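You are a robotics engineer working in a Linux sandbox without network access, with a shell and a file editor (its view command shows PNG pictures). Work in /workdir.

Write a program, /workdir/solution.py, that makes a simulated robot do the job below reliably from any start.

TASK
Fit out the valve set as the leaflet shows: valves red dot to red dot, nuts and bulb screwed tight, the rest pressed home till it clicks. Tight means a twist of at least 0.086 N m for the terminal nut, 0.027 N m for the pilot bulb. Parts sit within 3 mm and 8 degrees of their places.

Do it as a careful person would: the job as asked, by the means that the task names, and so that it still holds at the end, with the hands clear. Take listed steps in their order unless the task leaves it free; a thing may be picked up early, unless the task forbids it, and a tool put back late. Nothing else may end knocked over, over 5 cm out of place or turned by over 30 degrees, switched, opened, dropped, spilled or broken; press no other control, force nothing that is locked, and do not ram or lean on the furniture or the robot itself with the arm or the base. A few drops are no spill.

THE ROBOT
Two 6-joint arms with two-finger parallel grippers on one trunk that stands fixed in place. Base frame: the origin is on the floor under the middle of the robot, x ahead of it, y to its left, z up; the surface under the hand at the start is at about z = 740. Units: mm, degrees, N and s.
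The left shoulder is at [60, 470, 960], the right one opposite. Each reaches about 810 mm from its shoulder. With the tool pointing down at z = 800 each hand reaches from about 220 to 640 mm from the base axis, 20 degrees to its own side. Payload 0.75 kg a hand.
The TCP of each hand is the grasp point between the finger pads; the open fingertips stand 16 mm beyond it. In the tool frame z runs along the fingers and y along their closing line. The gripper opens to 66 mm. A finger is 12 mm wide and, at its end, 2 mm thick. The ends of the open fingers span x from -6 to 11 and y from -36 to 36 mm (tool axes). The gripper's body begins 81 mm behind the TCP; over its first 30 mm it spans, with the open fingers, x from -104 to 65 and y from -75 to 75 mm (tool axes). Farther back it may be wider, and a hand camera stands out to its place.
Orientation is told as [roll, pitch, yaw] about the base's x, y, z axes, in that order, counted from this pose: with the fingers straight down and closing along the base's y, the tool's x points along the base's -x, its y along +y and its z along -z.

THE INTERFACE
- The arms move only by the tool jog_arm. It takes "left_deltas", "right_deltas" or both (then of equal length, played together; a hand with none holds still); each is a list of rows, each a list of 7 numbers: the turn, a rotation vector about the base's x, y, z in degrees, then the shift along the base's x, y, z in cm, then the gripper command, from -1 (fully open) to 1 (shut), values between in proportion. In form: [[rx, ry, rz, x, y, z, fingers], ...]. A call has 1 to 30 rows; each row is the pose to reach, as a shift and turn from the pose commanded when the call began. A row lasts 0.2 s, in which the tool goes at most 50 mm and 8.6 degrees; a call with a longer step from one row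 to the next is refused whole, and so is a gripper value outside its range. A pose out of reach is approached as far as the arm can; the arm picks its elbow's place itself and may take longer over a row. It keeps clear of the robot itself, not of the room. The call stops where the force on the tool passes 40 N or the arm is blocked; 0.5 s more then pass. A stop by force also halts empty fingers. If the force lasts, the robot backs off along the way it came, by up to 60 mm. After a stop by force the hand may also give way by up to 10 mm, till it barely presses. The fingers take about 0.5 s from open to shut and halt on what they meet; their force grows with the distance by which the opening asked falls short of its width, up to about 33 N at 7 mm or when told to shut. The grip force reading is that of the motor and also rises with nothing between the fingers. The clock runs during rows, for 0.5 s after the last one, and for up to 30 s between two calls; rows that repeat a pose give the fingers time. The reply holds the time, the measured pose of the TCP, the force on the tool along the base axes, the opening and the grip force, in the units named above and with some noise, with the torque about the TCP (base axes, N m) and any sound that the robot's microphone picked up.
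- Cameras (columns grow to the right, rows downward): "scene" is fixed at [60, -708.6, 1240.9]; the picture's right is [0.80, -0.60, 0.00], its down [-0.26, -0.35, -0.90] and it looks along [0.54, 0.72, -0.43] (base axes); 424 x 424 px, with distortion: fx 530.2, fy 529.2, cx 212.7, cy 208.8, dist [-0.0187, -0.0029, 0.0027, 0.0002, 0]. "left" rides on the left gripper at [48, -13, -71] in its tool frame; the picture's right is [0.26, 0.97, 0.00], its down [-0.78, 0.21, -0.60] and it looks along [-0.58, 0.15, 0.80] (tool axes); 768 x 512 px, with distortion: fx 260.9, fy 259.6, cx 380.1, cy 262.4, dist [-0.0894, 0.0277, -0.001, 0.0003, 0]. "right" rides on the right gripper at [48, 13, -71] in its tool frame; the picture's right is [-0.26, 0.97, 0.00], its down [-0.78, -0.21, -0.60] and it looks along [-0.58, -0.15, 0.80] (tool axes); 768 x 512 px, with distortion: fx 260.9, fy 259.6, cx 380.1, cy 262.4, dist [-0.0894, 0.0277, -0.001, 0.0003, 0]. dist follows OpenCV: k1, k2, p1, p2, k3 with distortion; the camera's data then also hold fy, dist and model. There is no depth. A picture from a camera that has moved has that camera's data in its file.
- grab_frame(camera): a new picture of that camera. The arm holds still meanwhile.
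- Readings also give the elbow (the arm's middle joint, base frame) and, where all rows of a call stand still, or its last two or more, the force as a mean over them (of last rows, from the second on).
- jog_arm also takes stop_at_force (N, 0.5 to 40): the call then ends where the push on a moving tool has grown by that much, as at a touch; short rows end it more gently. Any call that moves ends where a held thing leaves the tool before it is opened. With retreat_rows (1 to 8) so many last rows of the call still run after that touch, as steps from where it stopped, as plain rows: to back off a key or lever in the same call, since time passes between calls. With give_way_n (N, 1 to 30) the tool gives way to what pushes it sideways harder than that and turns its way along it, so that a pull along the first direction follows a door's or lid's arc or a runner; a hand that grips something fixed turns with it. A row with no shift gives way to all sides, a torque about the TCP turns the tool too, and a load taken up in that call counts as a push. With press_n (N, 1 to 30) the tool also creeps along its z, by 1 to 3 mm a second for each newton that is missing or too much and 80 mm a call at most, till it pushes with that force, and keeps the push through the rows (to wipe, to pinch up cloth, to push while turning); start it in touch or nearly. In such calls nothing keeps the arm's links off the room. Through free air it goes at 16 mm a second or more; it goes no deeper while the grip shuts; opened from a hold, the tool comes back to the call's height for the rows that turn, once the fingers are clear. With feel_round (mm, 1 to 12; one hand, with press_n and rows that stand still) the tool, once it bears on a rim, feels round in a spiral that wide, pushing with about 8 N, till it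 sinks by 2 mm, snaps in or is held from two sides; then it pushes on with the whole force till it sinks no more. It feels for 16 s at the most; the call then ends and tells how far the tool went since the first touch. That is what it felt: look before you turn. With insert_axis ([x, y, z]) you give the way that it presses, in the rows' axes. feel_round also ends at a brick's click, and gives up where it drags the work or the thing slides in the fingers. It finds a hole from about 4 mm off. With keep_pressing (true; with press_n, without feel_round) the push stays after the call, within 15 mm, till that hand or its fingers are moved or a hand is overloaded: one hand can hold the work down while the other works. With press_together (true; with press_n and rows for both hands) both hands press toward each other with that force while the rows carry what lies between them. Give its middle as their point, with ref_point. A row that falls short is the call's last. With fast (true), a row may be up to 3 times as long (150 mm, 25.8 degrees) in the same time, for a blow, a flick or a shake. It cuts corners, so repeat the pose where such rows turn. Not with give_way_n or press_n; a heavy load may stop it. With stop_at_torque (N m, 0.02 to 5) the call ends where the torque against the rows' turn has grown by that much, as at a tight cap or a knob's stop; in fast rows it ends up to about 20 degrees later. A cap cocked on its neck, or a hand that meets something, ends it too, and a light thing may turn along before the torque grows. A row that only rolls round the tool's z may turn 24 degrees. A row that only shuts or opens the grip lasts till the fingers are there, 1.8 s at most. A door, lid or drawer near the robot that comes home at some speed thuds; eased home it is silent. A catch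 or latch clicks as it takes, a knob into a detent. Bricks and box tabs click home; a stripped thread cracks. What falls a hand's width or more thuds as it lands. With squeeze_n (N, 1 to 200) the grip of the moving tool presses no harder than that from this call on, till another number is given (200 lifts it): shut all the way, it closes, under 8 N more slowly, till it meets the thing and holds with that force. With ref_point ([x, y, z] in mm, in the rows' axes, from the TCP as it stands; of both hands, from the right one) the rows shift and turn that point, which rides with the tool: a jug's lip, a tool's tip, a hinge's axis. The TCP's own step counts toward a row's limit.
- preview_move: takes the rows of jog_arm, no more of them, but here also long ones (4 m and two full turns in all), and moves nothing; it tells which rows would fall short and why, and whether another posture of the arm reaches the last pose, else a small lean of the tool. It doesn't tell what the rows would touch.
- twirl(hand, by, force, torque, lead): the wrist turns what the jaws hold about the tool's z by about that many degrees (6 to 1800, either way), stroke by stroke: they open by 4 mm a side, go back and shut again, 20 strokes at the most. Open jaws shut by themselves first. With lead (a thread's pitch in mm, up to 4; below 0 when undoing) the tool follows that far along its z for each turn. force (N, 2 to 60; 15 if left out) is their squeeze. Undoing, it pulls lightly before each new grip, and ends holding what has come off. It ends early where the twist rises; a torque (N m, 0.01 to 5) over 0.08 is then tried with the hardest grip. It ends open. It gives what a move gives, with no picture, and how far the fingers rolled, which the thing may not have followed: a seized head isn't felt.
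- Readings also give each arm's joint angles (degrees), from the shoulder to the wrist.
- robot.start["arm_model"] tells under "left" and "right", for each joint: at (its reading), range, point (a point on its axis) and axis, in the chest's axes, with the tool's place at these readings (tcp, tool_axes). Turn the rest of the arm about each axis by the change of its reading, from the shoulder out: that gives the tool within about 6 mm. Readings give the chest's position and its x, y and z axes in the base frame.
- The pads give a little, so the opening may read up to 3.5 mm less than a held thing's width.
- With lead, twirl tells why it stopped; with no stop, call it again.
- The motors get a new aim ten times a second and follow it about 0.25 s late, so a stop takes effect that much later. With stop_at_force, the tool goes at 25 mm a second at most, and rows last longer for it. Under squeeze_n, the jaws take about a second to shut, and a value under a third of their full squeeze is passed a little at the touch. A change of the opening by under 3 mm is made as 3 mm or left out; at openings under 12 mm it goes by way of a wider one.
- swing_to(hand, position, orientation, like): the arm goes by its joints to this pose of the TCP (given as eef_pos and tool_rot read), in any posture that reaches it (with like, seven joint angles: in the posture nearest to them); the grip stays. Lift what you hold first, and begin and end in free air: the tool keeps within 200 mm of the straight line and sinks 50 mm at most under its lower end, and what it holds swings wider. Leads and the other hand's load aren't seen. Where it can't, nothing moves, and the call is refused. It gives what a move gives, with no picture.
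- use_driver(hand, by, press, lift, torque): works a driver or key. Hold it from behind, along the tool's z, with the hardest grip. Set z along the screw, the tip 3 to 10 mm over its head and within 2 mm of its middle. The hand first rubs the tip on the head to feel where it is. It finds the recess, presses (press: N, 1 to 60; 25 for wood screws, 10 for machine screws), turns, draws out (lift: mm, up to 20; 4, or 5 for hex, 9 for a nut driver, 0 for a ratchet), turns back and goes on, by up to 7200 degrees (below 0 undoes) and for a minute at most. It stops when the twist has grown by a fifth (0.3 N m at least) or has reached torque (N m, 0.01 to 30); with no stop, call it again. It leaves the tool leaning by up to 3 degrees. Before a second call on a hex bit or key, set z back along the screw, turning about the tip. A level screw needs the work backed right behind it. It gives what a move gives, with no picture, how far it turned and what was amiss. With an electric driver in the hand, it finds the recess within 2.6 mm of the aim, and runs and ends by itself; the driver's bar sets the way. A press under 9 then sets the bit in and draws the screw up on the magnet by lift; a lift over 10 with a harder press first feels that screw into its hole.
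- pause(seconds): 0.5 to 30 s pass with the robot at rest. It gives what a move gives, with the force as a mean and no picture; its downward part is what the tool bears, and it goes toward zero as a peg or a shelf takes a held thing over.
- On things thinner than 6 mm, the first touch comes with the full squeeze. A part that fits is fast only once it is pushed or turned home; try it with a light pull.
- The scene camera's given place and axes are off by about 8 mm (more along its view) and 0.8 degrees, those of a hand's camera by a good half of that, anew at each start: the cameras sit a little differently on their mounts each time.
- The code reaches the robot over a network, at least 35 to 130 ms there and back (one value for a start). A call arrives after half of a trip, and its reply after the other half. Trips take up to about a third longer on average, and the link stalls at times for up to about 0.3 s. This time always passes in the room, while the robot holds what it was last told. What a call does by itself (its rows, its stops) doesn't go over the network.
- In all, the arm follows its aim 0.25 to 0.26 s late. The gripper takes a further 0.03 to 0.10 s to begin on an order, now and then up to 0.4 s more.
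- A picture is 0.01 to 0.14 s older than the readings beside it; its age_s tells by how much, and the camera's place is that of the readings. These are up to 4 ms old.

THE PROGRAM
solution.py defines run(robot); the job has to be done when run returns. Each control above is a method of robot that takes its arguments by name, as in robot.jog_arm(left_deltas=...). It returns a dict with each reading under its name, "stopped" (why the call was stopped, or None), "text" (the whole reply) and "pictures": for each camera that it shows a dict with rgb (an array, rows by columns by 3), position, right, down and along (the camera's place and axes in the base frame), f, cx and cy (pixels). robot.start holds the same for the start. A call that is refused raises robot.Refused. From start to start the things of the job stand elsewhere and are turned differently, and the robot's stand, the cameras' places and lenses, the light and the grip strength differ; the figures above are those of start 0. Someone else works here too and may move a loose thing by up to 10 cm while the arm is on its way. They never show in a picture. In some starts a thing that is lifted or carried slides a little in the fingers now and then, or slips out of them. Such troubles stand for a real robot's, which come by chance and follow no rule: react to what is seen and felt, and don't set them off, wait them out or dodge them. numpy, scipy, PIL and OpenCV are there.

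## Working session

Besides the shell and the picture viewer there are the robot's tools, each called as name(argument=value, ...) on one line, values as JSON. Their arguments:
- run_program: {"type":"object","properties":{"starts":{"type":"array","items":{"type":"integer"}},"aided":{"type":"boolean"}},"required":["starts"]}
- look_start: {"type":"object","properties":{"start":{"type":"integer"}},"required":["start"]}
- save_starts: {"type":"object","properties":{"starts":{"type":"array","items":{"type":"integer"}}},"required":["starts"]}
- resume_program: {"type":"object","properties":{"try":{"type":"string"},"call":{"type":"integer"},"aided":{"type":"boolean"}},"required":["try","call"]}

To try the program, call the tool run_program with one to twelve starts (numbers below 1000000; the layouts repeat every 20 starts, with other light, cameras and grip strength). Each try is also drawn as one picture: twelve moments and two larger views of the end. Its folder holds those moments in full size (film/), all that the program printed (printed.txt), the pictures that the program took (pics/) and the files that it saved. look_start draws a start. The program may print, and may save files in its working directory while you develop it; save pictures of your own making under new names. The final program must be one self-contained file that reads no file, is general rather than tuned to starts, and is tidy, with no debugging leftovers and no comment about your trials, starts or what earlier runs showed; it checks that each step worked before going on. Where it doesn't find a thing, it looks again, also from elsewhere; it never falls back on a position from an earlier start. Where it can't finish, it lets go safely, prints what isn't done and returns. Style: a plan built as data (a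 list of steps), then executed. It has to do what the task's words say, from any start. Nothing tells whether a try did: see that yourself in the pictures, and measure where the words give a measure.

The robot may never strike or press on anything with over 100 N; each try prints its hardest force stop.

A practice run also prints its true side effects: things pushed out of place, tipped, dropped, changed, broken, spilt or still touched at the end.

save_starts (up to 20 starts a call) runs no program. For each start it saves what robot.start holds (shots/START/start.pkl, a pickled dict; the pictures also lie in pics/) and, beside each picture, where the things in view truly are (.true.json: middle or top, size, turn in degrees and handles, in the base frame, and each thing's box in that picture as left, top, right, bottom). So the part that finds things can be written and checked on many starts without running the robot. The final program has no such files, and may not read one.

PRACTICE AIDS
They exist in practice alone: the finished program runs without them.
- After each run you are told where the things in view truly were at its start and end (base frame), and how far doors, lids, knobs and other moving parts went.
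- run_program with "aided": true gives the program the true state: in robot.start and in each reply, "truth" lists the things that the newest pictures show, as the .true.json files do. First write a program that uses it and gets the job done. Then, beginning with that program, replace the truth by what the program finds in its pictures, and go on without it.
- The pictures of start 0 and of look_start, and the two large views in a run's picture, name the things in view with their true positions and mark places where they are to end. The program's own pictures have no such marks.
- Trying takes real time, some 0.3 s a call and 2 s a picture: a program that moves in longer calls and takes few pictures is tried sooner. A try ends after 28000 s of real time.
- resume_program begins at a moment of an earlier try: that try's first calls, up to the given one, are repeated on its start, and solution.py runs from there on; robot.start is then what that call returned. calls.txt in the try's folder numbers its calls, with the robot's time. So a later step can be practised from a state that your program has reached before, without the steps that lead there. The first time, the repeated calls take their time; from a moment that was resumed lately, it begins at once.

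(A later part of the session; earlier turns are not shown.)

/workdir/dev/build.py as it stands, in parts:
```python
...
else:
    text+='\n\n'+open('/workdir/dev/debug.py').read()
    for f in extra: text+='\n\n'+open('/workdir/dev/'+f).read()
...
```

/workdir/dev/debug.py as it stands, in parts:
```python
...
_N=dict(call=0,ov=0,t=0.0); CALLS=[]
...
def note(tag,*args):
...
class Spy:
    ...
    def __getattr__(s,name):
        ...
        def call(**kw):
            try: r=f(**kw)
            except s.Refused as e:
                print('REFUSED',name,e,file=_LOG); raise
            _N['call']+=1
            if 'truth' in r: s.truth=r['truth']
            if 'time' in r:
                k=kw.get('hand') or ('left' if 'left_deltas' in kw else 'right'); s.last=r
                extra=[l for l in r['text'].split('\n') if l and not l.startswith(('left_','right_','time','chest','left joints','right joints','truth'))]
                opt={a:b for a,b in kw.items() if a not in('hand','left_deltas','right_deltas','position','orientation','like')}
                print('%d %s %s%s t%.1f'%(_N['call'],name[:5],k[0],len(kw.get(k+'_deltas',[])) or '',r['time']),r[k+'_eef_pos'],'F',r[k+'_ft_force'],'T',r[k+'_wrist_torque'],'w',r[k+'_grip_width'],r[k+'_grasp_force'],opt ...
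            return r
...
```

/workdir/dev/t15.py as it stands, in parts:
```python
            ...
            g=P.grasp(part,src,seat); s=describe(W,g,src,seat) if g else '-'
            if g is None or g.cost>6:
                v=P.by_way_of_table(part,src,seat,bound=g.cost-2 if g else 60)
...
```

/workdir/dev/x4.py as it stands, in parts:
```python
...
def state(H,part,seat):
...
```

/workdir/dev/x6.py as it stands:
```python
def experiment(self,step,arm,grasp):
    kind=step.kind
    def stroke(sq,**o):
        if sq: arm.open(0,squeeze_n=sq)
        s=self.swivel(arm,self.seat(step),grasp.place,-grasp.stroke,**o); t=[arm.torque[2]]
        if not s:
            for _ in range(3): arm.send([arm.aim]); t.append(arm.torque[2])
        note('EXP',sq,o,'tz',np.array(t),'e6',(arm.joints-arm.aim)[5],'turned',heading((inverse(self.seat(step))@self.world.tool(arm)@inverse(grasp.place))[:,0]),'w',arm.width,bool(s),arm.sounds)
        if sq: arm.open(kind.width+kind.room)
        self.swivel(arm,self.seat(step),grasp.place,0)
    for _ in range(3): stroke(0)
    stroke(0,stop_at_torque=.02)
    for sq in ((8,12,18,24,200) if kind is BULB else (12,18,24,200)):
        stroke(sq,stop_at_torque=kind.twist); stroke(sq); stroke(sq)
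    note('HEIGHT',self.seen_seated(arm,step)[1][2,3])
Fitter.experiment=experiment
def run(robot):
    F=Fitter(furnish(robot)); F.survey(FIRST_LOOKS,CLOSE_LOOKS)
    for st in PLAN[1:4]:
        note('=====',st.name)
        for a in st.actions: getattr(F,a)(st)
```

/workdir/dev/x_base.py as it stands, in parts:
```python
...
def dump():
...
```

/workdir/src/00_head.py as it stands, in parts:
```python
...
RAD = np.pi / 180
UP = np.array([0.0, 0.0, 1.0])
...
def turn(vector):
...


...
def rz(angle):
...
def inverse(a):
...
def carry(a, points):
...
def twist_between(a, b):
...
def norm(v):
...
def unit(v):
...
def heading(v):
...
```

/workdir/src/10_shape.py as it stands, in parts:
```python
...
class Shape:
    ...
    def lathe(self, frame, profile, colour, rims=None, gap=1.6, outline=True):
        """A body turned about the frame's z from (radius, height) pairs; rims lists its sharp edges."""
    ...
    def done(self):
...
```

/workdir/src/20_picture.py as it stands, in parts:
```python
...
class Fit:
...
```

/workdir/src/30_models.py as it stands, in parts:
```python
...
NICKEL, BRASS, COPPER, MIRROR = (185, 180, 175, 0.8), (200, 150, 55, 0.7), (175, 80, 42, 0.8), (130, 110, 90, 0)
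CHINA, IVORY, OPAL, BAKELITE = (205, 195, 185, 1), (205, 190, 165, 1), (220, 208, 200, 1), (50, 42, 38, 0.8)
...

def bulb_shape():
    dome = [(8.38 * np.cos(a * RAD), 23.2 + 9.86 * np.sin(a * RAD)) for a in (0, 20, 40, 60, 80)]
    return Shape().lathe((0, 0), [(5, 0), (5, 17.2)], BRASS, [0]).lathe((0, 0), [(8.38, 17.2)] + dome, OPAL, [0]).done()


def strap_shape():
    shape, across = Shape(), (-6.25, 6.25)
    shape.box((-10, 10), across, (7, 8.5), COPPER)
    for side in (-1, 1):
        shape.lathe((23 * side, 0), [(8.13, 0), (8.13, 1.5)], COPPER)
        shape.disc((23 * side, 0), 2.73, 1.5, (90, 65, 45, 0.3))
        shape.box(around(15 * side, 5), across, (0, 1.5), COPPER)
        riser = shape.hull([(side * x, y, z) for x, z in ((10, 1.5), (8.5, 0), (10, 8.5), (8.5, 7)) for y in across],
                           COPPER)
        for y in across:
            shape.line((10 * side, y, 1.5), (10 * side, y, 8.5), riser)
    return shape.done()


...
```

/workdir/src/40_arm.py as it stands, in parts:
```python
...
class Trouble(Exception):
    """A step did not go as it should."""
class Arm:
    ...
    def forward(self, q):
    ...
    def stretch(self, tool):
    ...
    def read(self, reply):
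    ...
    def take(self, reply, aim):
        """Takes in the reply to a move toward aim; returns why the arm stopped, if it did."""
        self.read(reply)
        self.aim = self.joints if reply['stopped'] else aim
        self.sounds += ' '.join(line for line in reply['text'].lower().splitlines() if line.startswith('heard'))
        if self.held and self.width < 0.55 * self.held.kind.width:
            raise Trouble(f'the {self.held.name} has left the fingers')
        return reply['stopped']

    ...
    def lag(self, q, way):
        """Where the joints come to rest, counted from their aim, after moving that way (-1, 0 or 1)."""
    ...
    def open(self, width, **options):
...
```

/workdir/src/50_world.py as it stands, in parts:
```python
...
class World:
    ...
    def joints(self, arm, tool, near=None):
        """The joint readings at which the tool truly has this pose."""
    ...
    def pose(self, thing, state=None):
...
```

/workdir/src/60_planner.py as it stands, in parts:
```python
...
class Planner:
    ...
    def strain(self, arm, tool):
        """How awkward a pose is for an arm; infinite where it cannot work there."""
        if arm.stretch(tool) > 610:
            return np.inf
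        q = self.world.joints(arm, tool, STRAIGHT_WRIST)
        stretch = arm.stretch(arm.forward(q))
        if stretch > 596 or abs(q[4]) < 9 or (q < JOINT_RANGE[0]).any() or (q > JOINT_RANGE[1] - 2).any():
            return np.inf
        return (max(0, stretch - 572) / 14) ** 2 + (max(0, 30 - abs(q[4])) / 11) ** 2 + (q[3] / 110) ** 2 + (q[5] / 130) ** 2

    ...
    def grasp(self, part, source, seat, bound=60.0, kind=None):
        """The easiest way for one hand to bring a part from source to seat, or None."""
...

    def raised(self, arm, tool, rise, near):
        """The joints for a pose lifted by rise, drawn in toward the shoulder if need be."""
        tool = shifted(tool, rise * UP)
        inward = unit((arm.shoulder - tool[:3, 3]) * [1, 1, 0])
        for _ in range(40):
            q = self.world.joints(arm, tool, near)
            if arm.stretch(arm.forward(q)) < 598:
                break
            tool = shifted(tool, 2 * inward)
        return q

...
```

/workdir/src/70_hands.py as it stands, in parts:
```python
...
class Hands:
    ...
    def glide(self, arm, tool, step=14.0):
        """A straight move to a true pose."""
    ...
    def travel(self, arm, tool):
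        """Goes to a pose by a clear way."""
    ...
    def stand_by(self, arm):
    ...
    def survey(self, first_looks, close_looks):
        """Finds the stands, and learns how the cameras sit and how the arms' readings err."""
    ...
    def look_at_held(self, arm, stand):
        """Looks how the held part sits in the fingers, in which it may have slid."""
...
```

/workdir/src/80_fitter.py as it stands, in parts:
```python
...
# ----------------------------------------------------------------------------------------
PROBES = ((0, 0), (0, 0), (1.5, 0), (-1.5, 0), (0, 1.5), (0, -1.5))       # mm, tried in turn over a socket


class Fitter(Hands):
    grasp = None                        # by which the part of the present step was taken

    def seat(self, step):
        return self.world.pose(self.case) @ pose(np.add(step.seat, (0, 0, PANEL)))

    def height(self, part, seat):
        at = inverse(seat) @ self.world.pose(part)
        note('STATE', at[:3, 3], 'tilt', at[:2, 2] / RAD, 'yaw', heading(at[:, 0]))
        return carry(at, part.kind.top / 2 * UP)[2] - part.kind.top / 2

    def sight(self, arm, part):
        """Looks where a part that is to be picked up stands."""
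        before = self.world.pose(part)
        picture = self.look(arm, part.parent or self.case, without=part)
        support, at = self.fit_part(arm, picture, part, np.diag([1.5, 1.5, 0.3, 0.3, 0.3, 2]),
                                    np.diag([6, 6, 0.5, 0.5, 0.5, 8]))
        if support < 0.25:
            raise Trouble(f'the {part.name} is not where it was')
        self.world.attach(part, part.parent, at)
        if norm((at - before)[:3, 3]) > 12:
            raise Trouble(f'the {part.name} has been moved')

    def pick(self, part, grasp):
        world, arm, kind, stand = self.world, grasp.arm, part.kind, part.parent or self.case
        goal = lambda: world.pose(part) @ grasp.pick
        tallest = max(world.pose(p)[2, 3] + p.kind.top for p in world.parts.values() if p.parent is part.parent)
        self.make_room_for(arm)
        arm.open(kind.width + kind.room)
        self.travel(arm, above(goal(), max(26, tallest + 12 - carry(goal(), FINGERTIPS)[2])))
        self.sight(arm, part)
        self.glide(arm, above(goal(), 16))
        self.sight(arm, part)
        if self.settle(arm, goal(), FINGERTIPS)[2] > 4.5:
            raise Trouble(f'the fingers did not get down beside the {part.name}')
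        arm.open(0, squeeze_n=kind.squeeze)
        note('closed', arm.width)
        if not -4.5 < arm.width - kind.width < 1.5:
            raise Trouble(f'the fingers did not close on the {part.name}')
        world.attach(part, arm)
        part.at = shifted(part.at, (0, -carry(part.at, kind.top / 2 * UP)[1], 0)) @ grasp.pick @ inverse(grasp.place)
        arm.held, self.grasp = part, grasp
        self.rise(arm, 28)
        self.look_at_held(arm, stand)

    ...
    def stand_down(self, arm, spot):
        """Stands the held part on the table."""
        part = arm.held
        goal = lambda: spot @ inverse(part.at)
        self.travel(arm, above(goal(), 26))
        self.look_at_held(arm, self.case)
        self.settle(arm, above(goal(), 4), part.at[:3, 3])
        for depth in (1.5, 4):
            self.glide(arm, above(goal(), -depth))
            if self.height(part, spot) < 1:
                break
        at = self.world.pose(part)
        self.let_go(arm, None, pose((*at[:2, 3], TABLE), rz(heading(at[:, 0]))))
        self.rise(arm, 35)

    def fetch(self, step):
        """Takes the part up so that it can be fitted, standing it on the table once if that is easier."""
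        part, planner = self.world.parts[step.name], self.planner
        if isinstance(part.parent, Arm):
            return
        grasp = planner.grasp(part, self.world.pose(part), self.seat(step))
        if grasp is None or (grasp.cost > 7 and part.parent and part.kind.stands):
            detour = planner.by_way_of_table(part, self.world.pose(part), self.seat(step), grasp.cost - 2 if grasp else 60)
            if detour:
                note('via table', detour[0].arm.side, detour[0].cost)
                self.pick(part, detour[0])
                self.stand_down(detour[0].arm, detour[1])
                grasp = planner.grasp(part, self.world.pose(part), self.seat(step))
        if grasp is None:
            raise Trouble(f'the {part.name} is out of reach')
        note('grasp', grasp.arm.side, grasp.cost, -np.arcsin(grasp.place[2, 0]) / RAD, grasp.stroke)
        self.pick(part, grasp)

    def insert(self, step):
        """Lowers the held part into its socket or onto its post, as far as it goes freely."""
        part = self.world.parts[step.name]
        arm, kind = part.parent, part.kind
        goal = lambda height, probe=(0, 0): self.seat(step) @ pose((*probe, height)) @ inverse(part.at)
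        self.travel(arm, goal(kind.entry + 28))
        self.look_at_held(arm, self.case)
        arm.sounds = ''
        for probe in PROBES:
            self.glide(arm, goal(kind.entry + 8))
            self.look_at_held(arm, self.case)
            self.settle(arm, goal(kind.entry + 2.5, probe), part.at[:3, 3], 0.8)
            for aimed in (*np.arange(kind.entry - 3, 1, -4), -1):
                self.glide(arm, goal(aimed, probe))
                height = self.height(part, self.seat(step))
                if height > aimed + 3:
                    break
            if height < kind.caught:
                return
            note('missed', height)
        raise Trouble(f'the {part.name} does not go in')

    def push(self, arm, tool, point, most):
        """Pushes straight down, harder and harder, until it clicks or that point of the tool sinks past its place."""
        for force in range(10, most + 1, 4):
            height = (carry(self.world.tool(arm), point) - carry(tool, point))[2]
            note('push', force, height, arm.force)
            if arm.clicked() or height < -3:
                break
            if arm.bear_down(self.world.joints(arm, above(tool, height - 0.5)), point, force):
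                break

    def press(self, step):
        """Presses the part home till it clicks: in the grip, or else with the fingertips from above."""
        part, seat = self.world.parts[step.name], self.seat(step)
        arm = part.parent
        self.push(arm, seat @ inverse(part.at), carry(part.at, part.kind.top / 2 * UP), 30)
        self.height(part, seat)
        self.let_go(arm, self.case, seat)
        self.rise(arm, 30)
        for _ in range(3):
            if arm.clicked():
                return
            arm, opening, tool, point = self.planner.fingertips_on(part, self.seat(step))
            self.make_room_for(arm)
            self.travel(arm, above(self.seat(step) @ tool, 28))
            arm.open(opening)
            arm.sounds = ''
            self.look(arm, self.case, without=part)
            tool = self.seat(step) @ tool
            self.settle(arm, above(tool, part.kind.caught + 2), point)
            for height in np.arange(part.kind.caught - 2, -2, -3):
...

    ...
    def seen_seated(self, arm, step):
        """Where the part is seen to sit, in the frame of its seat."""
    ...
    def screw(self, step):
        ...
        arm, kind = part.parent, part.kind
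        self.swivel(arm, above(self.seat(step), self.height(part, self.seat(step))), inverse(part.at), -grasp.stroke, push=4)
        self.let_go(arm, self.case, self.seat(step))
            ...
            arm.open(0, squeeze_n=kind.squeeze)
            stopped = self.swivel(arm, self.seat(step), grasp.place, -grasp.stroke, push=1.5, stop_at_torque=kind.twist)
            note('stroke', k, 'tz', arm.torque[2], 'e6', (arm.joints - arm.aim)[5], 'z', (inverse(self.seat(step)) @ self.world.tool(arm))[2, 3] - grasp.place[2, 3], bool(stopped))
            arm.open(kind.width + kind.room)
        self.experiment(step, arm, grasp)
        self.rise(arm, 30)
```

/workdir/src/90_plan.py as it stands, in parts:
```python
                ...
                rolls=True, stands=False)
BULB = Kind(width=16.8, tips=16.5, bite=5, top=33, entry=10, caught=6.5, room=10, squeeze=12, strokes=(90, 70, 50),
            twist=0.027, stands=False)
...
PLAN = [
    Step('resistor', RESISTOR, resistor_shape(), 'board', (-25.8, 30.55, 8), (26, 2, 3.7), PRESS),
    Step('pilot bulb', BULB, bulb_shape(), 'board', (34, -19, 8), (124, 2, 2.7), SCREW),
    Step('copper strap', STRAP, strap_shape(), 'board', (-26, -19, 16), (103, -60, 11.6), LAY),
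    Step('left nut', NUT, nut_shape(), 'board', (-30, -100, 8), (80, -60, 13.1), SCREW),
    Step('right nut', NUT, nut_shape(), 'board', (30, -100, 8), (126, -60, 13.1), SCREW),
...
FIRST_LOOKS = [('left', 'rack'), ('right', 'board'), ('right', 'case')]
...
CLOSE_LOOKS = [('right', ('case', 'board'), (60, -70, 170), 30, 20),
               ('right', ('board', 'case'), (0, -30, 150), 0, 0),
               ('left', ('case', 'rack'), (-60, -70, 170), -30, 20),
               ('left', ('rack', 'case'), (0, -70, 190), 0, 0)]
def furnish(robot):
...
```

View /workdir/v.png

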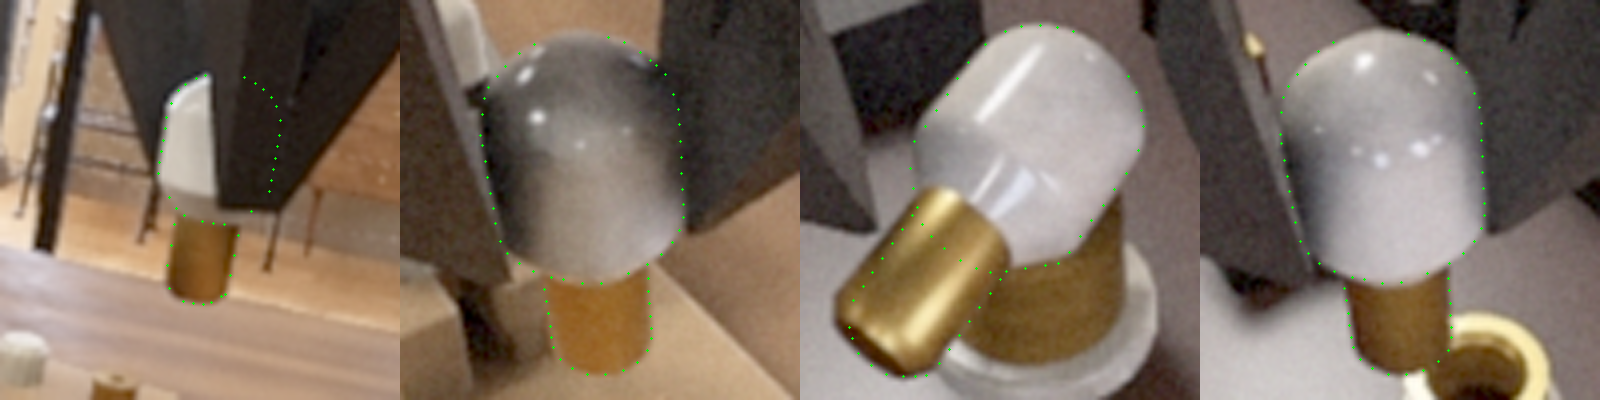

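```bash
cd /workdir
cat > dev/sub.py <<'E'
def sub(f,a,b):
    f='/workdir/'+f; s=open(f).read(); assert s.count(a)==1,(f,a,s.count(a)); open(f,'w').write(s.replace(a,b))
def between(f,a,b,new):
    f='/workdir/'+f; s=open(f).read(); i=s.index(a); j=s.index(b,i) if b else len(s); open(f,'w').write(s[:i]+new+s[j:])
E
python - <<'E'
import sys; sys.path.insert(0,'dev')
from sub import *
between('src/30_models.py','def bulb_shape','def strap_shape','''def bulb_shape():
    dome = [(8 * np.cos(a * RAD), 27 + 7 * np.sin(a * RAD)) for a in (0, 22, 45, 68, 85)]
    shape = Shape().lathe((0, 0), [(3.4, 0), (4.7, 1.3), (4.7, 13)], BRASS, [])
    return shape.lathe((0, 0), [(4.4, 13), (8, 17.2)] + dome, OPAL, []).done()


''')
sub('src/90_plan.py','width=16.8, tips=16.5, bite=5, top=33,','width=16, tips=17, bite=5, top=34,')
sub('src/40_arm.py',"self.aim = self.joints if reply['stopped'] else aim","self.aim = self.joints - self.lag(self.joints, 0) if reply['stopped'] else aim")
f='src/60_planner.py'
sub(f,"if stretch > 596 or","if stretch > 594 or")
sub(f,"(max(0, stretch - 572) / 14) ** 2","(max(0, stretch - 556) / 15) ** 2")
sub(f,"if arm.stretch(arm.forward(q)) < 598:","if arm.stretch(arm.forward(q)) < 601:")
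sub(f,'''    def raised(self''','''    def within_reach(self, arm, tool, pivot):
        """The pose, leant about a point of the tool toward the shoulder by as much as it takes to reach it."""
        point = carry(tool, pivot)
        for _ in range(8):
            if arm.stretch(arm.forward(self.world.joints(arm, tool))) < 598:
                return tool
            tool = pose(point, turn(unit(np.cross(arm.shoulder - point, tool[:3, 2])))) @ pose(-point) @ tool
        raise Trouble('the place is out of reach with this grip')

    def raised(self''')
f='src/80_fitter.py'
between(f,'PROBES =','class Fitter','''# Where to try for a socket, in mm from where it is seen; the hand looks again before every third try.
PROBES = [(0, 0)] * 3 + [radius * rz(angle)[:2, 0] for radius, first in ((1.2, 0), (0.6, 30), (2.2, 30))
                         for angle in first + np.array([0, 120, 240, 60, 180, 300])]


''')
between(f,'    def insert(self','    def push(self','''    def insert(self, step):
        """Lowers the held part into its socket or onto its post, as far as it goes freely."""
        part = self.world.parts[step.name]
        arm, kind = part.parent, part.kind
        goal = lambda height, probe=(0, 0): self.seat(step) @ pose((*probe, height)) @ inverse(part.at)
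        near = lambda *where: self.planner.within_reach(arm, goal(*where), part.at[:3, 3])
        self.travel(arm, goal(kind.entry + 28))
        self.look_at_held(arm, self.case)
        arm.sounds = ''
        for count, probe in enumerate(PROBES):
            if count % 3 == 0:
                self.glide(arm, near(kind.entry + 7))
                self.look_at_held(arm, self.case)
            self.glide(arm, near(kind.entry + 2.5, probe))
            for aimed in (*np.arange(kind.entry - 3, 1, -3.5), -1):
                self.glide(arm, near(aimed, probe))
                off = self.offset(part, self.seat(step))
                if off[2] > aimed + 2.4:
                    break
            if off[2] < kind.caught and norm(off[:2]) < 3.5:
                return
            note('missed', off)
        raise Trouble(f'the {part.name} does not go in')

''')
between(f,'    def height(self','    def sight(self','''    def offset(self, part, seat):
        """By how much the middle of a part is off its place on that seat."""
        at, middle = inverse(seat) @ self.world.pose(part), part.kind.top / 2 * UP
        note('STATE', at[:3, 3], 'tilt', at[:2, 2] / RAD, 'yaw', heading(at[:, 0]))
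        return carry(at, middle) - middle

''')
sub(f,"if self.height(part, spot) < 1:","if self.offset(part, spot)[2] < 1:")
sub(f,"self.push(arm, seat @ inverse(part.at), carry(part.at, part.kind.top / 2 * UP), 30)\n        self.height(part, seat)\n","tool = self.planner.within_reach(arm, seat @ inverse(part.at), part.at[:3, 3])\n        self.push(arm, tool, carry(part.at, part.kind.top / 2 * UP), 30)\n        note('pressed', self.offset(part, seat), arm.sounds)\n")
sub(f,"self.height(part, self.seat(step))), inverse","self.offset(part, self.seat(step))[2]), inverse")
sub(f,", push=1.5, stop_at_torque=kind.twist)",", push=1.5)")
sub(f,"            arm.open(0, squeeze_n=kind.squeeze)\n            stopped","            arm.open(0, squeeze_n=kind.squeeze)\n            stopped")
sub(f,"- grasp.place[2, 3], bool(stopped))","- grasp.place[2, 3], 'w', arm.width)")
sub(f,"        self.experiment(step, arm, grasp)\n","        getattr(self, 'experiment', lambda *a: 0)(step, arm, grasp)\n")
E
cat >> dev/debug.py <<'E'
def snapshot(W,full=False):
    name=lambda p: None if p is None else getattr(p,'side',None) or p.name
    d=dict(call=_N['call'],state=W.state.copy(),arms={s:dict(mount=a.mount,told_mount=a.told_mount,aim=a.aim,joints=a.joints,width=a.width,fingers=a.fingers,held=name(a.held),last=W.last_look.get(a)) for s,a in W.arms.items()},
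           things={t.name:(name(t.parent),t.at) for t in [*W.stands.values(),*W.parts.values()]})
    if full: d['variance']=W.variance.copy()
    return d
def restore(W,d):
    get=lambda n: None if n is None else {**W.arms,**W.stands,**W.parts}[n]
    W.state=d['state'].copy()
    if 'variance' in d: W.variance=d['variance'].copy()
    for s,v in d['arms'].items():
        a=W.arms[s]; a.mount,a.told_mount,a.aim,a.joints,a.width,a.fingers,a.held=[v[k] for k in('mount','told_mount','aim','joints','width','fingers')]+[get(v['held'])]
        W.mount_fits[a]=[Fit(inverse(a.mount),np.eye(6)*100,.8,100,10)]
        if v['last'] is not None: W.last_look[a]=v['last']
    for n,(p,at) in d['things'].items(): get(n).parent,get(n).at=get(p),at
if _LOG is not sys.stdout:
    _fit_part=Hands.fit_part
    def _spy_fit(self,arm,picture,part,*spreads):
        r=_fit_part(self,arm,picture,part,*spreads)
        with open('snaps.pkl','ab') as f: pickle.dump(dict(snapshot(self.world),side=arm.side,part=part.name,result=r,why=sys._getframe(1).f_code.co_name,pic=_N.get('pics',0)),f)
        return r
    Hands.fit_part=_spy_fit
def begin(robot,resume=None):
    """resume=(run,step name)"""
    if resume:
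        d=pickle.load(open('/workdir/runs/%s/step_%s.pkl'%resume,'rb')); robot.start=dict(robot.start,pictures=pickle.load(open('/workdir/shots/0/start.pkl','rb'))['pictures'])
    F=Fitter(furnish(robot))
    if resume: restore(F.world,d); _N['call']=d['call']
    else: F.survey(FIRST_LOOKS,CLOSE_LOOKS)
    return F
def mark(F,st):
    note('=====',st.name); pickle.dump(snapshot(F.world,True),open('step_%s.pkl'%st.name,'wb'))
E
python - <<'E'
import sys; sys.path.insert(0,'/workdir/dev')
from sub import *
sub('dev/debug.py',"            _N['call']+=1\n","            _N['call']+=1; _N['pics']=_N.get('pics',0)+(name=='grab_frame')\n")
between('dev/x6.py','def run(robot)',None,'''def run(robot):
    F=begin(robot)
    for st in PLAN:
        mark(F,st)
        for a in st.actions: getattr(F,a)(st)
        note('SEATED',*(lambda s,at:(s,twist_between(pose(),at)))(*F.seen_seated(F.grasp.arm,st)))
    for a in F.world.arms.values(): F.stand_by(a)
''')
sub('dev/x6.py',"""    stroke(0,stop_at_torque=.02)
""","")
sub('dev/x6.py',"stroke(sq,stop_at_torque=kind.twist); stroke(sq); stroke(sq)","stroke(sq); stroke(sq)")
sub('dev/x6.py',"    kind=step.kind\n","    kind=step.kind\n    if step.name=='right nut': return\n")
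sub('dev/x6.py',"range(3): arm.send","range(2): arm.send")
E
sed -i 's/if g is None or g.cost>6:/if g is None or (g.cost>7 and st.kind.stands):/' dev/t15.py
python dev/t15.py | tail -20 | cut -c1-250 | sed 's/ c/:/g'; python dev/build.py x6.py
```

```text
0 [566  -2] R+44:7 R+24:3/90 R+12:3 R+20:9/40 R+8:5/55 R+24:3 R+20:3 R+48:8(R+12:0,L+8:0) R+36:4 R+28:3 L-36:4 L+52:8 L+24:2 L+60:14(L+8:0,R+48:6) L+48:8 -(L+8:0,R+36:4) L+32:3 15s
1 [573  -6] R+48:8 R+24:2/90 R+8:3 R+20:8/40 R+8:4/55 R+28:4 R+20:2 R+48:10(R+16:1,L+8:0) R+36:5 R+28:4 L+36:5 L+52:8 L+28:2 -(L+8:0,R+48:6) L+52:10 -(L+12:0,R+36:3) L+36:3 15s
2 [502 -97] R+4:3 R+0:0/90 R+8:3 R+4:3/70 R+4:4/70 R+4:1 R+4:1 R+20:1 R+12:0 R+0:0 L+48:6 L+56:13 L+32:3 R+52:10(L+20:1,R+16:1) L+48:14(L+20:1,R+28:2) -(L+20:1,R+4:0) L+40:4 9s
3 [507  -1] R+32:5 R+4:0/90 R+8:2 R+4:3/70 R+4:3/70 R+16:2 R+8:2 R+44:6 R+28:2 R+16:1 L+20:1 L+28:3 L+12:0 L+48:6 L+32:6 L-60:22(L+0:0,R+20:1) L+24:1 5s
4 [483  -5] R+24:5 R+0:0/90 R+8:2 R+4:3/70 R+4:3/70 R+12:2 R+4:1 R+40:4 R+28:2 R+8:0 L+16:1 L+24:2 L+8:0 L+48:6 L+32:3 L-56:18(L+8:0,R+12:0) L+20:1 6s
5 [501   2] R+28:6 R+4:0/90 R+8:2 R+4:3/70 R+4:4/70 R+16:2 R+8:1 R+40:4 R+28:2 R+16:1 L+16:1 L+24:4 L+8:0 L+48:6 L+32:4 -(L+0:0,R+20:1) L+20:1 5s
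6 [547   3] R+40:6 R+20:2/90 R+8:2 R+12:6/55 R+4:4/70 R+24:3 R+16:2 R+44:7 R+32:3 R+24:2 L+28:3 L+48:6 L+16:1 L+56:10(L+4:0,R+44:5) L+48:7 -(L+12:0,R+32:3) L+28:2 7s
7 [562   6] R+48:7 R+24:2/90 R+8:3 R+20:8/40 R+8:4/55 R+28:4 R+20:2 R+48:9(R+16:1,L+4:0) R+36:5 R+28:4 L+32:3 L+44:6 L+20:1 L+56:11(L+4:0,R+48:6) L+44:7 -(L+8:0,R+36:3) L+32:2 14s
8 [543   4] R+44:7 R+16:1/90 R+8:2 R+12:4/55 R+4:3/70 R+24:3 R+16:2 R+48:10(R+12:0,L+4:0) R+36:4 R+24:2 L+24:3 L+32:6 L+20:1 L+52:9(L+4:0,R+40:5) L+48:7(L+4:0,L+40:5) -(L+8:0,R+28:2) L+32:2 8s
9 [498  -2] R+28:5 R+4:0/90 R+8:2 R+4:3/70 R+4:4/70 R+16:2 R+8:1 R+36:4 R+24:1 R+16:1 L+16:1 L+28:4 L+8:0 L+48:6 L+28:3 -(L+0:0,R+20:1) L+20:1 7s
10 [533  -1] R+32:5 R+24:2/90 R+8:2 R+0:5/70 R+4:4/70 R+16:2 R+12:2 R+40:4 R+28:2 R+24:2 L-28:3 L+48:7 L+12:1 L+56:9(L+4:0,R+44:5) L+48:6 -(L+4:0,R+32:3) L+20:1 7s
11 [559  -8] R+40:6 R+24:3/90 R+8:3 R+8:8/55 R+4:4/70 R+24:3 R+16:2 R+44:6 R+32:3 R-28:3 L-36:4 L+52:9 L+20:2 L+60:15(L+8:0,R+44:6) L+44:7 -(L+8:0,R+36:3) L+28:2 14s
12 [557   2] R+48:7 R+20:2/90 R+8:2 R+16:6/55 R+4:4/70 R+24:4 R+16:3 R+48:9(R+8:0,L+4:0) R+40:4 R+24:4 L+32:3 L+48:6 L+20:1 L+56:11(L+4:0,R+44:6) L+48:6 -(L+4:0,R+32:2) L+32:3 7s
13 [524   8] R+36:6 R+16:1/90 R+8:2 R+8:4/55 R+4:4/70 R+20:3 R+12:2 R+44:6 R+32:3 R+20:2 L+20:2 L-36:4 L+12:0 L+52:7 L+44:5 -(L+0:0,R+28:2) L+24:1 5s
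14 [495   4] R+28:5 R+4:0/90 R+8:2 R+4:3/70 R+4:4/70 R+16:2 R+8:1 R+40:5 R+28:2 R+16:1 L+16:1 L+24:3 L+4:0 L+48:5 L+28:4 -(L+0:0,R+20:1) L+20:1 7s
15 [558   8] R+44:8 R+24:2/90 R+12:3 R+20:8/40 R+8:4/55 R+24:3 R+20:2 R+48:8(R+20:1,L+4:0) R+36:4 R+32:3 L-28:3 L+52:7 L+20:1 L+56:10(L+4:0,R+48:6) L+44:6 -(L+4:0,R+36:3) L+28:2 14s
16 [506 -10] R+28:5 R+0:0/90 R+8:2 R+4:3/70 R+4:3/70 R+16:2 R+8:1 R+40:5 R+28:2 R+12:1 L+20:1 L+32:4 L+12:0 L+52:7 L+48:6 -(L+0:0,R+16:1) L+24:1 6s
17 [575   2] R+48:8 R+32:4/90 R+16:4 R+28:10/40 R+0:7/70 R+28:4 R+20:3 R+48:8(R+28:2,L+8:0) R+36:4 R+32:4 L-36:5 L+56:9 L+24:1 -(L+8:0,R+48:8) L+44:7 -(L+8:0,R+40:5) L+32:3 22s
18 [492  -3] R+24:5 R+4:0/90 R+8:3 R+4:3/70 R+4:4/70 R+12:2 R+4:1 R+36:3 R+24:1 R+12:1 L+16:1 L+28:3 L+4:0 L+48:6 L+28:3 -(L+0:0,R+20:1) L+16:1 7s
19 [489   5] R+28:4 R+4:0/90 R+8:3 R+4:3/70 R+4:4/70 R+12:2 R+8:1 R+40:4 R+24:2 R+12:1 L+12:1 L+24:2 L+4:0 L+48:5 L+28:2 L-60:21(L+0:0,R+20:1) L+16:1 7s
1717 lines
```

```bash
cd /workdir; python - <<'E'
import sys; sys.path.insert(0,'/workdir/dev')
from sub import *
sub('src/80_fitter.py',"grasp.cost > 7 and","grasp.cost > 8 and")
sub('src/80_fitter.py',"grasp.cost - 2 if grasp","grasp.cost - 3 if grasp")
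E
python dev/build.py x6.py
```

```text
1717 lines
```

run_program(starts=[34,37,22,23,28])

```text
start 34: the program ran to its end; ended at 1484 s after 985 calls; force stops 0; side effects: none; picture: runs/014_start34/film.png
truly, at the start (base frame, mm): valve set case middle [495.0, 4.0, 777.0], turned -91.0 degrees; copper strap middle [500.0, -240.0, 760.0], turned -94.0 degrees; silvered valve middle [462.0, 229.0, 791.0], turned -93.0 degrees; silvered valve middle [590.0, 223.0, 791.0], turned -93.0 degrees; silvered valve middle [398.0, 232.0, 791.0], turned -93.0 degrees; blue valve middle [526.0, 226.0, 791.0], turned -93.0 degrees; red coil middle [572.0, 282.0, 787.0], turned -93.0 degrees; green coil middle [422.0, 289.0, 787.0], turned -93.0 degrees; yellow coil middle [497.0, 286.0, 787.0], turned -93.0 degrees; plug-in condenser middle [546.0, -301.0, 773.0], turned -94.0 degrees; resistor cartridge middle [549.0, -243.0, 754.0], turned -94.0 degrees; tuning wheel middle [614.0, -243.0, 758.0], turned -94.0 degrees; tuning wheel middle [610.0, -303.0, 758.0], turned -94.0 degrees; small knob middle [460.0, -233.0, 756.0], turned -94.0 degrees; small knob middle [456.0, -293.0, 756.0], turned -94.0 degrees; terminal nut middle [419.0, -230.0, 753.0], turned -94.0 degrees
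truly, at the end (base frame, mm): valve set case middle [494.0, 4.0, 777.0], turned -91.0 degrees; copper strap middle [433.0, -98.0, 808.0], turned -91.0 degrees; silvered valve middle [556.0, 39.0, 837.0], turned -92.0 degrees; silvered valve middle [558.0, 111.0, 837.0], turned -91.0 degrees; silvered valve middle [553.0, -34.0, 837.0], turned -91.0 degrees; blue valve middle [551.0, -107.0, 837.0], turned -91.0 degrees; red coil middle [499.0, 124.0, 832.0], turned -93.0 degrees; green coil middle [498.0, 78.0, 832.0], turned -91.0 degrees; yellow coil middle [497.0, 32.0, 832.0], turned -90.0 degrees; plug-in condenser middle [495.0, -74.0, 816.0], turned -92.0 degrees; resistor cartridge middle [496.0, -22.0, 803.0], turned -91.0 degrees; tuning wheel middle [439.0, 120.0, 804.0], turned -17.0 degrees; tuning wheel middle [438.0, 62.0, 804.0], turned -31.0 degrees; small knob middle [434.0, 9.0, 803.0], turned -61.0 degrees; small knob middle [434.0, -29.0, 803.0], turned -77.0 degrees; terminal nut middle [433.0, -75.0, 811.0], turned -36.0 degrees
cpu 62 calls 985

start 37: the program crashed; ended at 155 s after 132 calls; force stops 0; side effects: vs bulb is still touched; picture: runs/014_start37/film.png
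truly, at the start (base frame, mm): valve set case middle [575.0, 1.0, 777.0], turned -83.0 degrees; copper strap middle [557.0, -251.0, 760.0], turned -80.0 degrees; silvered valve middle [476.0, 285.0, 791.0], turned -116.0 degrees; silvered valve middle [592.0, 230.0, 791.0], turned -116.0 degrees; silvered valve middle [419.0, 313.0, 791.0], turned -116.0 degrees; blue valve middle [534.0, 257.0, 791.0], turned -116.0 degrees; red coil middle [598.0, 291.0, 787.0], turned -116.0 degrees; green coil middle [463.0, 356.0, 787.0], turned -116.0 degrees; yellow coil middle [530.0, 323.0, 787.0], turned -116.0 degrees; plug-in condenser middle [616.0, -299.0, 773.0], turned -80.0 degrees; resistor cartridge middle [606.0, -242.0, 754.0], turned -80.0 degrees; tuning wheel middle [668.0, -227.0, 758.0], turned -80.0 degrees; tuning wheel middle [679.0, -286.0, 758.0], turned -80.0 degrees; small knob middle [517.0, -255.0, 756.0], turned -80.0 degrees; small knob middle [528.0, -314.0, 756.0], turned -80.0 degrees; terminal nut middle [476.0, -262.0, 753.0], turned -80.0 degrees
truly, at the end (base frame, mm): valve set case middle [575.0, 1.0, 777.0], turned -83.0 degrees; copper strap middle [556.0, -252.0, 760.0], turned -80.0 degrees; silvered valve middle [476.0, 285.0, 791.0], turned -116.0 degrees; silvered valve middle [592.0, 230.0, 791.0], turned -116.0 degrees; silvered valve middle [419.0, 313.0, 791.0], turned -116.0 degrees; blue valve middle [534.0, 257.0, 791.0], turned -116.0 degrees; red coil middle [598.0, 291.0, 787.0], turned -116.0 degrees; green coil middle [463.0, 356.0, 787.0], turned -116.0 degrees; yellow coil middle [530.0, 323.0, 787.0], turned -116.0 degrees; plug-in condenser middle [615.0, -300.0, 773.0], turned -80.0 degrees; resistor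 cartridge middle [580.0, -25.0, 802.0], turned -83.0 degrees; small knob middle [516.0, -255.0, 756.0], turned -80.0 degrees; small knob middle [526.0, -314.0, 756.0], turned -80.0 degrees; terminal nut middle [475.0, -262.0, 753.0], turned -80.0 degrees; terminal nut middle [486.0, -321.0, 753.0], turned -80.0 degrees; pilot bulb middle [591.0, -126.0, 821.0], turned 22.0 degrees
cpu 10 calls 132
Traceback (most recent call last):
  File "solution.py", line 1716, in run
    try: _run(Spy(robot))
         ~~~~^^^^^^^^^^^^
  File "solution.py", line 1709, in run
    for a in st.actions: getattr(F,a)(st)
                         ~~~~~~~~~~~~^^^^
  File "solution.py", line 1472, in insert
    raise Trouble(f'the {part.name} does not go in')
<run_path>.Trouble: the pilot bulb does not go in

start 22: the program crashed; ended at 858 s after 535 calls; force stops 0; side effects: vs nut1 is still touched; picture: runs/014_start22/film.png
truly, at the start (base frame, mm): valve set case middle [502.0, -97.0, 777.0], turned -95.0 degrees; copper strap middle [537.0, -327.0, 760.0], turned -86.0 degrees; silvered valve middle [467.0, 165.0, 791.0], turned -106.0 degrees; silvered valve middle [590.0, 129.0, 791.0], turned -106.0 degrees; silvered valve middle [406.0, 183.0, 791.0], turned -106.0 degrees; blue valve middle [529.0, 147.0, 791.0], turned -106.0 degrees; red coil middle [586.0, 191.0, 787.0], turned -106.0 degrees; green coil middle [442.0, 233.0, 787.0], turned -106.0 degrees; yellow coil middle [514.0, 212.0, 787.0], turned -106.0 degrees; plug-in condenser middle [591.0, -381.0, 773.0], turned -86.0 degrees; resistor cartridge middle [586.0, -324.0, 754.0], turned -86.0 degrees; tuning wheel middle [650.0, -315.0, 758.0], turned -86.0 degrees; tuning wheel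 middle [655.0, -374.0, 758.0], turned -86.0 degrees; small knob middle [497.0, -327.0, 756.0], turned -86.0 degrees; small knob middle [501.0, -386.0, 756.0], turned -86.0 degrees; terminal nut middle [456.0, -330.0, 753.0], turned -86.0 degrees
truly, at the end (base frame, mm): valve set case middle [502.0, -98.0, 777.0], turned -95.0 degrees; copper strap middle [433.0, -195.0, 808.0], turned -95.0 degrees; silvered valve middle [467.0, 165.0, 791.0], turned -106.0 degrees; silvered valve middle [590.0, 129.0, 791.0], turned -106.0 degrees; silvered valve middle [406.0, 183.0, 791.0], turned -106.0 degrees; blue valve middle [529.0, 147.0, 791.0], turned -106.0 degrees; red coil middle [586.0, 191.0, 787.0], turned -106.0 degrees; green coil middle [442.0, 233.0, 787.0], turned -106.0 degrees; yellow coil middle [514.0, 212.0, 787.0], turned -106.0 degrees; plug-in condenser middle [591.0, -382.0, 773.0], turned -85.0 degrees; tuning wheel middle [650.0, -315.0, 758.0], turned -85.0 degrees; tuning wheel middle [654.0, -375.0, 758.0], turned -85.0 degrees; small knob middle [492.0, -357.0, 756.0], turned -88.0 degrees; small knob middle [501.0, -387.0, 756.0], turned -85.0 degrees; terminal nut middle [435.0, -172.0, 811.0], turned 7.0 degrees; terminal nut middle [434.0, -220.0, 820.0], turned 17.0 degrees
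cpu 28 calls 535
Traceback (most recent call last):
  File "solution.py", line 1716, in run
    try: _run(Spy(robot))
         ~~~~^^^^^^^^^^^^
  File "solution.py", line 1709, in run
    for a in st.actions: getattr(F,a)(st)
                         ~~~~~~~~~~~~^^^^
  File "solution.py", line 1472, in insert
    raise Trouble(f'the {part.name} does not go in')
<run_path>.Trouble: the right nut does not go in

start 23: the program crashed; ended at 1341 s after 857 calls; force stops 0; side effects: none; picture: runs/014_start23/film.png
truly, at the start (base frame, mm): valve set case middle [507.0, -1.0, 777.0], turned -95.0 degrees; copper strap middle [508.0, -238.0, 760.0], turned -88.0 degrees; silvered valve middle [471.0, 231.0, 791.0], turned -97.0 degrees; silvered valve middle [598.0, 216.0, 791.0], turned -97.0 degrees; silvered valve middle [407.0, 239.0, 791.0], turned -97.0 degrees; blue valve middle [535.0, 224.0, 791.0], turned -97.0 degrees; red coil middle [584.0, 276.0, 787.0], turned -97.0 degrees; green coil middle [435.0, 294.0, 787.0], turned -97.0 degrees; yellow coil middle [510.0, 285.0, 787.0], turned -97.0 degrees; plug-in condenser middle [560.0, -294.0, 773.0], turned -88.0 degrees; resistor cartridge middle [557.0, -236.0, 754.0], turned -88.0 degrees; tuning wheel middle [621.0, -230.0, 758.0], turned -88.0 degrees; tuning wheel middle [624.0, -290.0, 758.0], turned -88.0 degrees; small knob middle [468.0, -236.0, 756.0], turned -88.0 degrees; small knob middle [470.0, -296.0, 756.0], turned -88.0 degrees; terminal nut middle [427.0, -237.0, 753.0], turned -88.0 degrees
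truly, at the end (base frame, mm): valve set case middle [508.0, -1.0, 777.0], turned -95.0 degrees; copper strap middle [440.0, -98.0, 808.0], turned -94.0 degrees; silvered valve middle [471.0, 231.0, 791.0], turned -97.0 degrees; silvered valve middle [598.0, 216.0, 791.0], turned -97.0 degrees; silvered valve middle [407.0, 239.0, 791.0], turned -97.0 degrees; blue valve middle [535.0, 224.0, 791.0], turned -97.0 degrees; red coil middle [584.0, 275.0, 787.0], turned -98.0 degrees; green coil middle [516.0, 73.0, 832.0], turned -94.0 degrees; yellow coil middle [512.0, 27.0, 832.0], turned -94.0 degrees; plug-in condenser middle [503.0, -79.0, 816.0], turned -95.0 degrees; tuning wheel middle [459.0, 118.0, 804.0], turned -21.0 degrees; tuning wheel middle [454.0, 61.0, 804.0], turned -35.0 degrees; small knob middle [448.0, 8.0, 803.0], turned -35.0 degrees; small knob middle [445.0, -30.0, 803.0], turned -50.0 degrees; terminal nut middle [441.0, -76.0, 811.0], turned -7.0 degrees; terminal nut middle [438.0, -122.0, 811.0], turned -2.0 degrees
cpu 49 calls 857
Traceback (most recent call last):
  File "solution.py", line 1716, in run
    try: _run(Spy(robot))
         ~~~~^^^^^^^^^^^^
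  File "solution.py", line 1709, in run
    for a in st.actions: getattr(F,a)(st)
                         ~~~~~~~~~~~~^^^^
  File "solution.py", line 1448, in fetch
    self.pick(part, grasp)
    ~~~~~~~~~^^^^^^^^^^^^^
  File "solution.py", line 1408, in pick
    self.rise(arm, 28)
    ~~~~~~~~~^^^^^^^^^
  File "solution.py", line 1255, in rise
    self.glide(arm, above(self.world.tool(arm), height), step=20.0)
    ~~~~~~~~~~^^^^^^^^^^^^^^^^^^^^^^^^^^^^^^^^^^^^^^^^^^^^^^^^^^^^^
  File "solution.py", line 1249, in glide
    stopped = arm.trace(path[1:])
  File "solution.py", line 810, in trace
    return self.send(self.spaced(aims) + aims[-1:] * 2, **options)
           ~~~~~~~~~^^^^^^^^^^^^^^^^^^^^^^^^^^^^^^^^^^^^^^^^^^^^^^
  File "solution.py", line 781, in send
    stopped = self.take(self.robot.jog_arm(**{self.side + '_deltas': rows}, **options), aim)
  File "solution.py", line 770, in take
    raise Trouble(f'the {self.held.name} has left the fingers')
<run_path>.Trouble: the red coil has left the fingers

start 28: the program crashed; ended at 1351 s after 805 calls; force stops 0; side effects: none; picture: runs/014_start28/film.png
truly, at the start (base frame, mm): valve set case middle [543.0, 4.0, 777.0], turned -94.0 degrees; copper strap middle [494.0, -222.0, 760.0], turned -92.0 degrees; silvered valve middle [536.0, 265.0, 791.0], turned -91.0 degrees; silvered valve middle [664.0, 264.0, 791.0], turned -91.0 degrees; silvered valve middle [472.0, 266.0, 791.0], turned -91.0 degrees; blue valve middle [600.0, 265.0, 791.0], turned -91.0 degrees; red coil middle [643.0, 322.0, 787.0], turned -91.0 degrees; green coil middle [493.0, 324.0, 787.0], turned -91.0 degrees; yellow coil middle [568.0, 323.0, 787.0], turned -91.0 degrees; plug-in condenser middle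 [541.0, -282.0, 773.0], turned -92.0 degrees; resistor cartridge middle [543.0, -224.0, 754.0], turned -92.0 degrees; tuning wheel middle [608.0, -223.0, 758.0], turned -92.0 degrees; tuning wheel middle [605.0, -283.0, 758.0], turned -92.0 degrees; small knob middle [454.0, -217.0, 756.0], turned -92.0 degrees; small knob middle [451.0, -277.0, 756.0], turned -92.0 degrees; terminal nut middle [413.0, -215.0, 753.0], turned -92.0 degrees
truly, at the end (base frame, mm): valve set case middle [533.0, -2.0, 777.0], turned -96.0 degrees; copper strap middle [463.0, -97.0, 808.0], turned -96.0 degrees; silvered valve middle [536.0, 265.0, 791.0], turned -91.0 degrees; silvered valve middle [664.0, 264.0, 791.0], turned -91.0 degrees; silvered valve middle [472.0, 266.0, 791.0], turned -91.0 degrees; blue valve middle [600.0, 265.0, 791.0], turned -91.0 degrees; red coil middle [643.0, 322.0, 787.0], turned -91.0 degrees; green coil middle [493.0, 324.0, 787.0], turned -91.0 degrees; yellow coil middle [568.0, 323.0, 787.0], turned -91.0 degrees; plug-in condenser middle [539.0, -284.0, 773.0], turned -93.0 degrees; resistor cartridge middle [532.0, -27.0, 802.0], turned -96.0 degrees; tuning wheel middle [488.0, 119.0, 804.0], turned -52.0 degrees; tuning wheel middle [603.0, -285.0, 758.0], turned -93.0 degrees; small knob middle [474.0, 9.0, 803.0], turned -36.0 degrees; small knob middle [470.0, -29.0, 803.0], turned -67.0 degrees; terminal nut middle [464.0, -75.0, 811.0], turned -16.0 degrees
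cpu 41 calls 805
Traceback (most recent call last):
  File "solution.py", line 1716, in run
    try: _run(Spy(robot))
         ~~~~^^^^^^^^^^^^
  File "solution.py", line 1709, in run
    for a in st.actions: getattr(F,a)(st)
                         ~~~~~~~~~~~~^^^^
  File "solution.py", line 1448, in fetch
    self.pick(part, grasp)
    ~~~~~~~~~^^^^^^^^^^^^^
  File "solution.py", line 1398, in pick
    self.sight(arm, part)
    ~~~~~~~~~~^^^^^^^^^^^
  File "solution.py", line 1380, in sight
    picture = self.look(arm, part.parent or self.case, without=part)
  File "solution.py", line 1331, in look
    raise Trouble(f'the {stand.name} had to be found again')
<run_path>.Trouble: the board had to be found again
```

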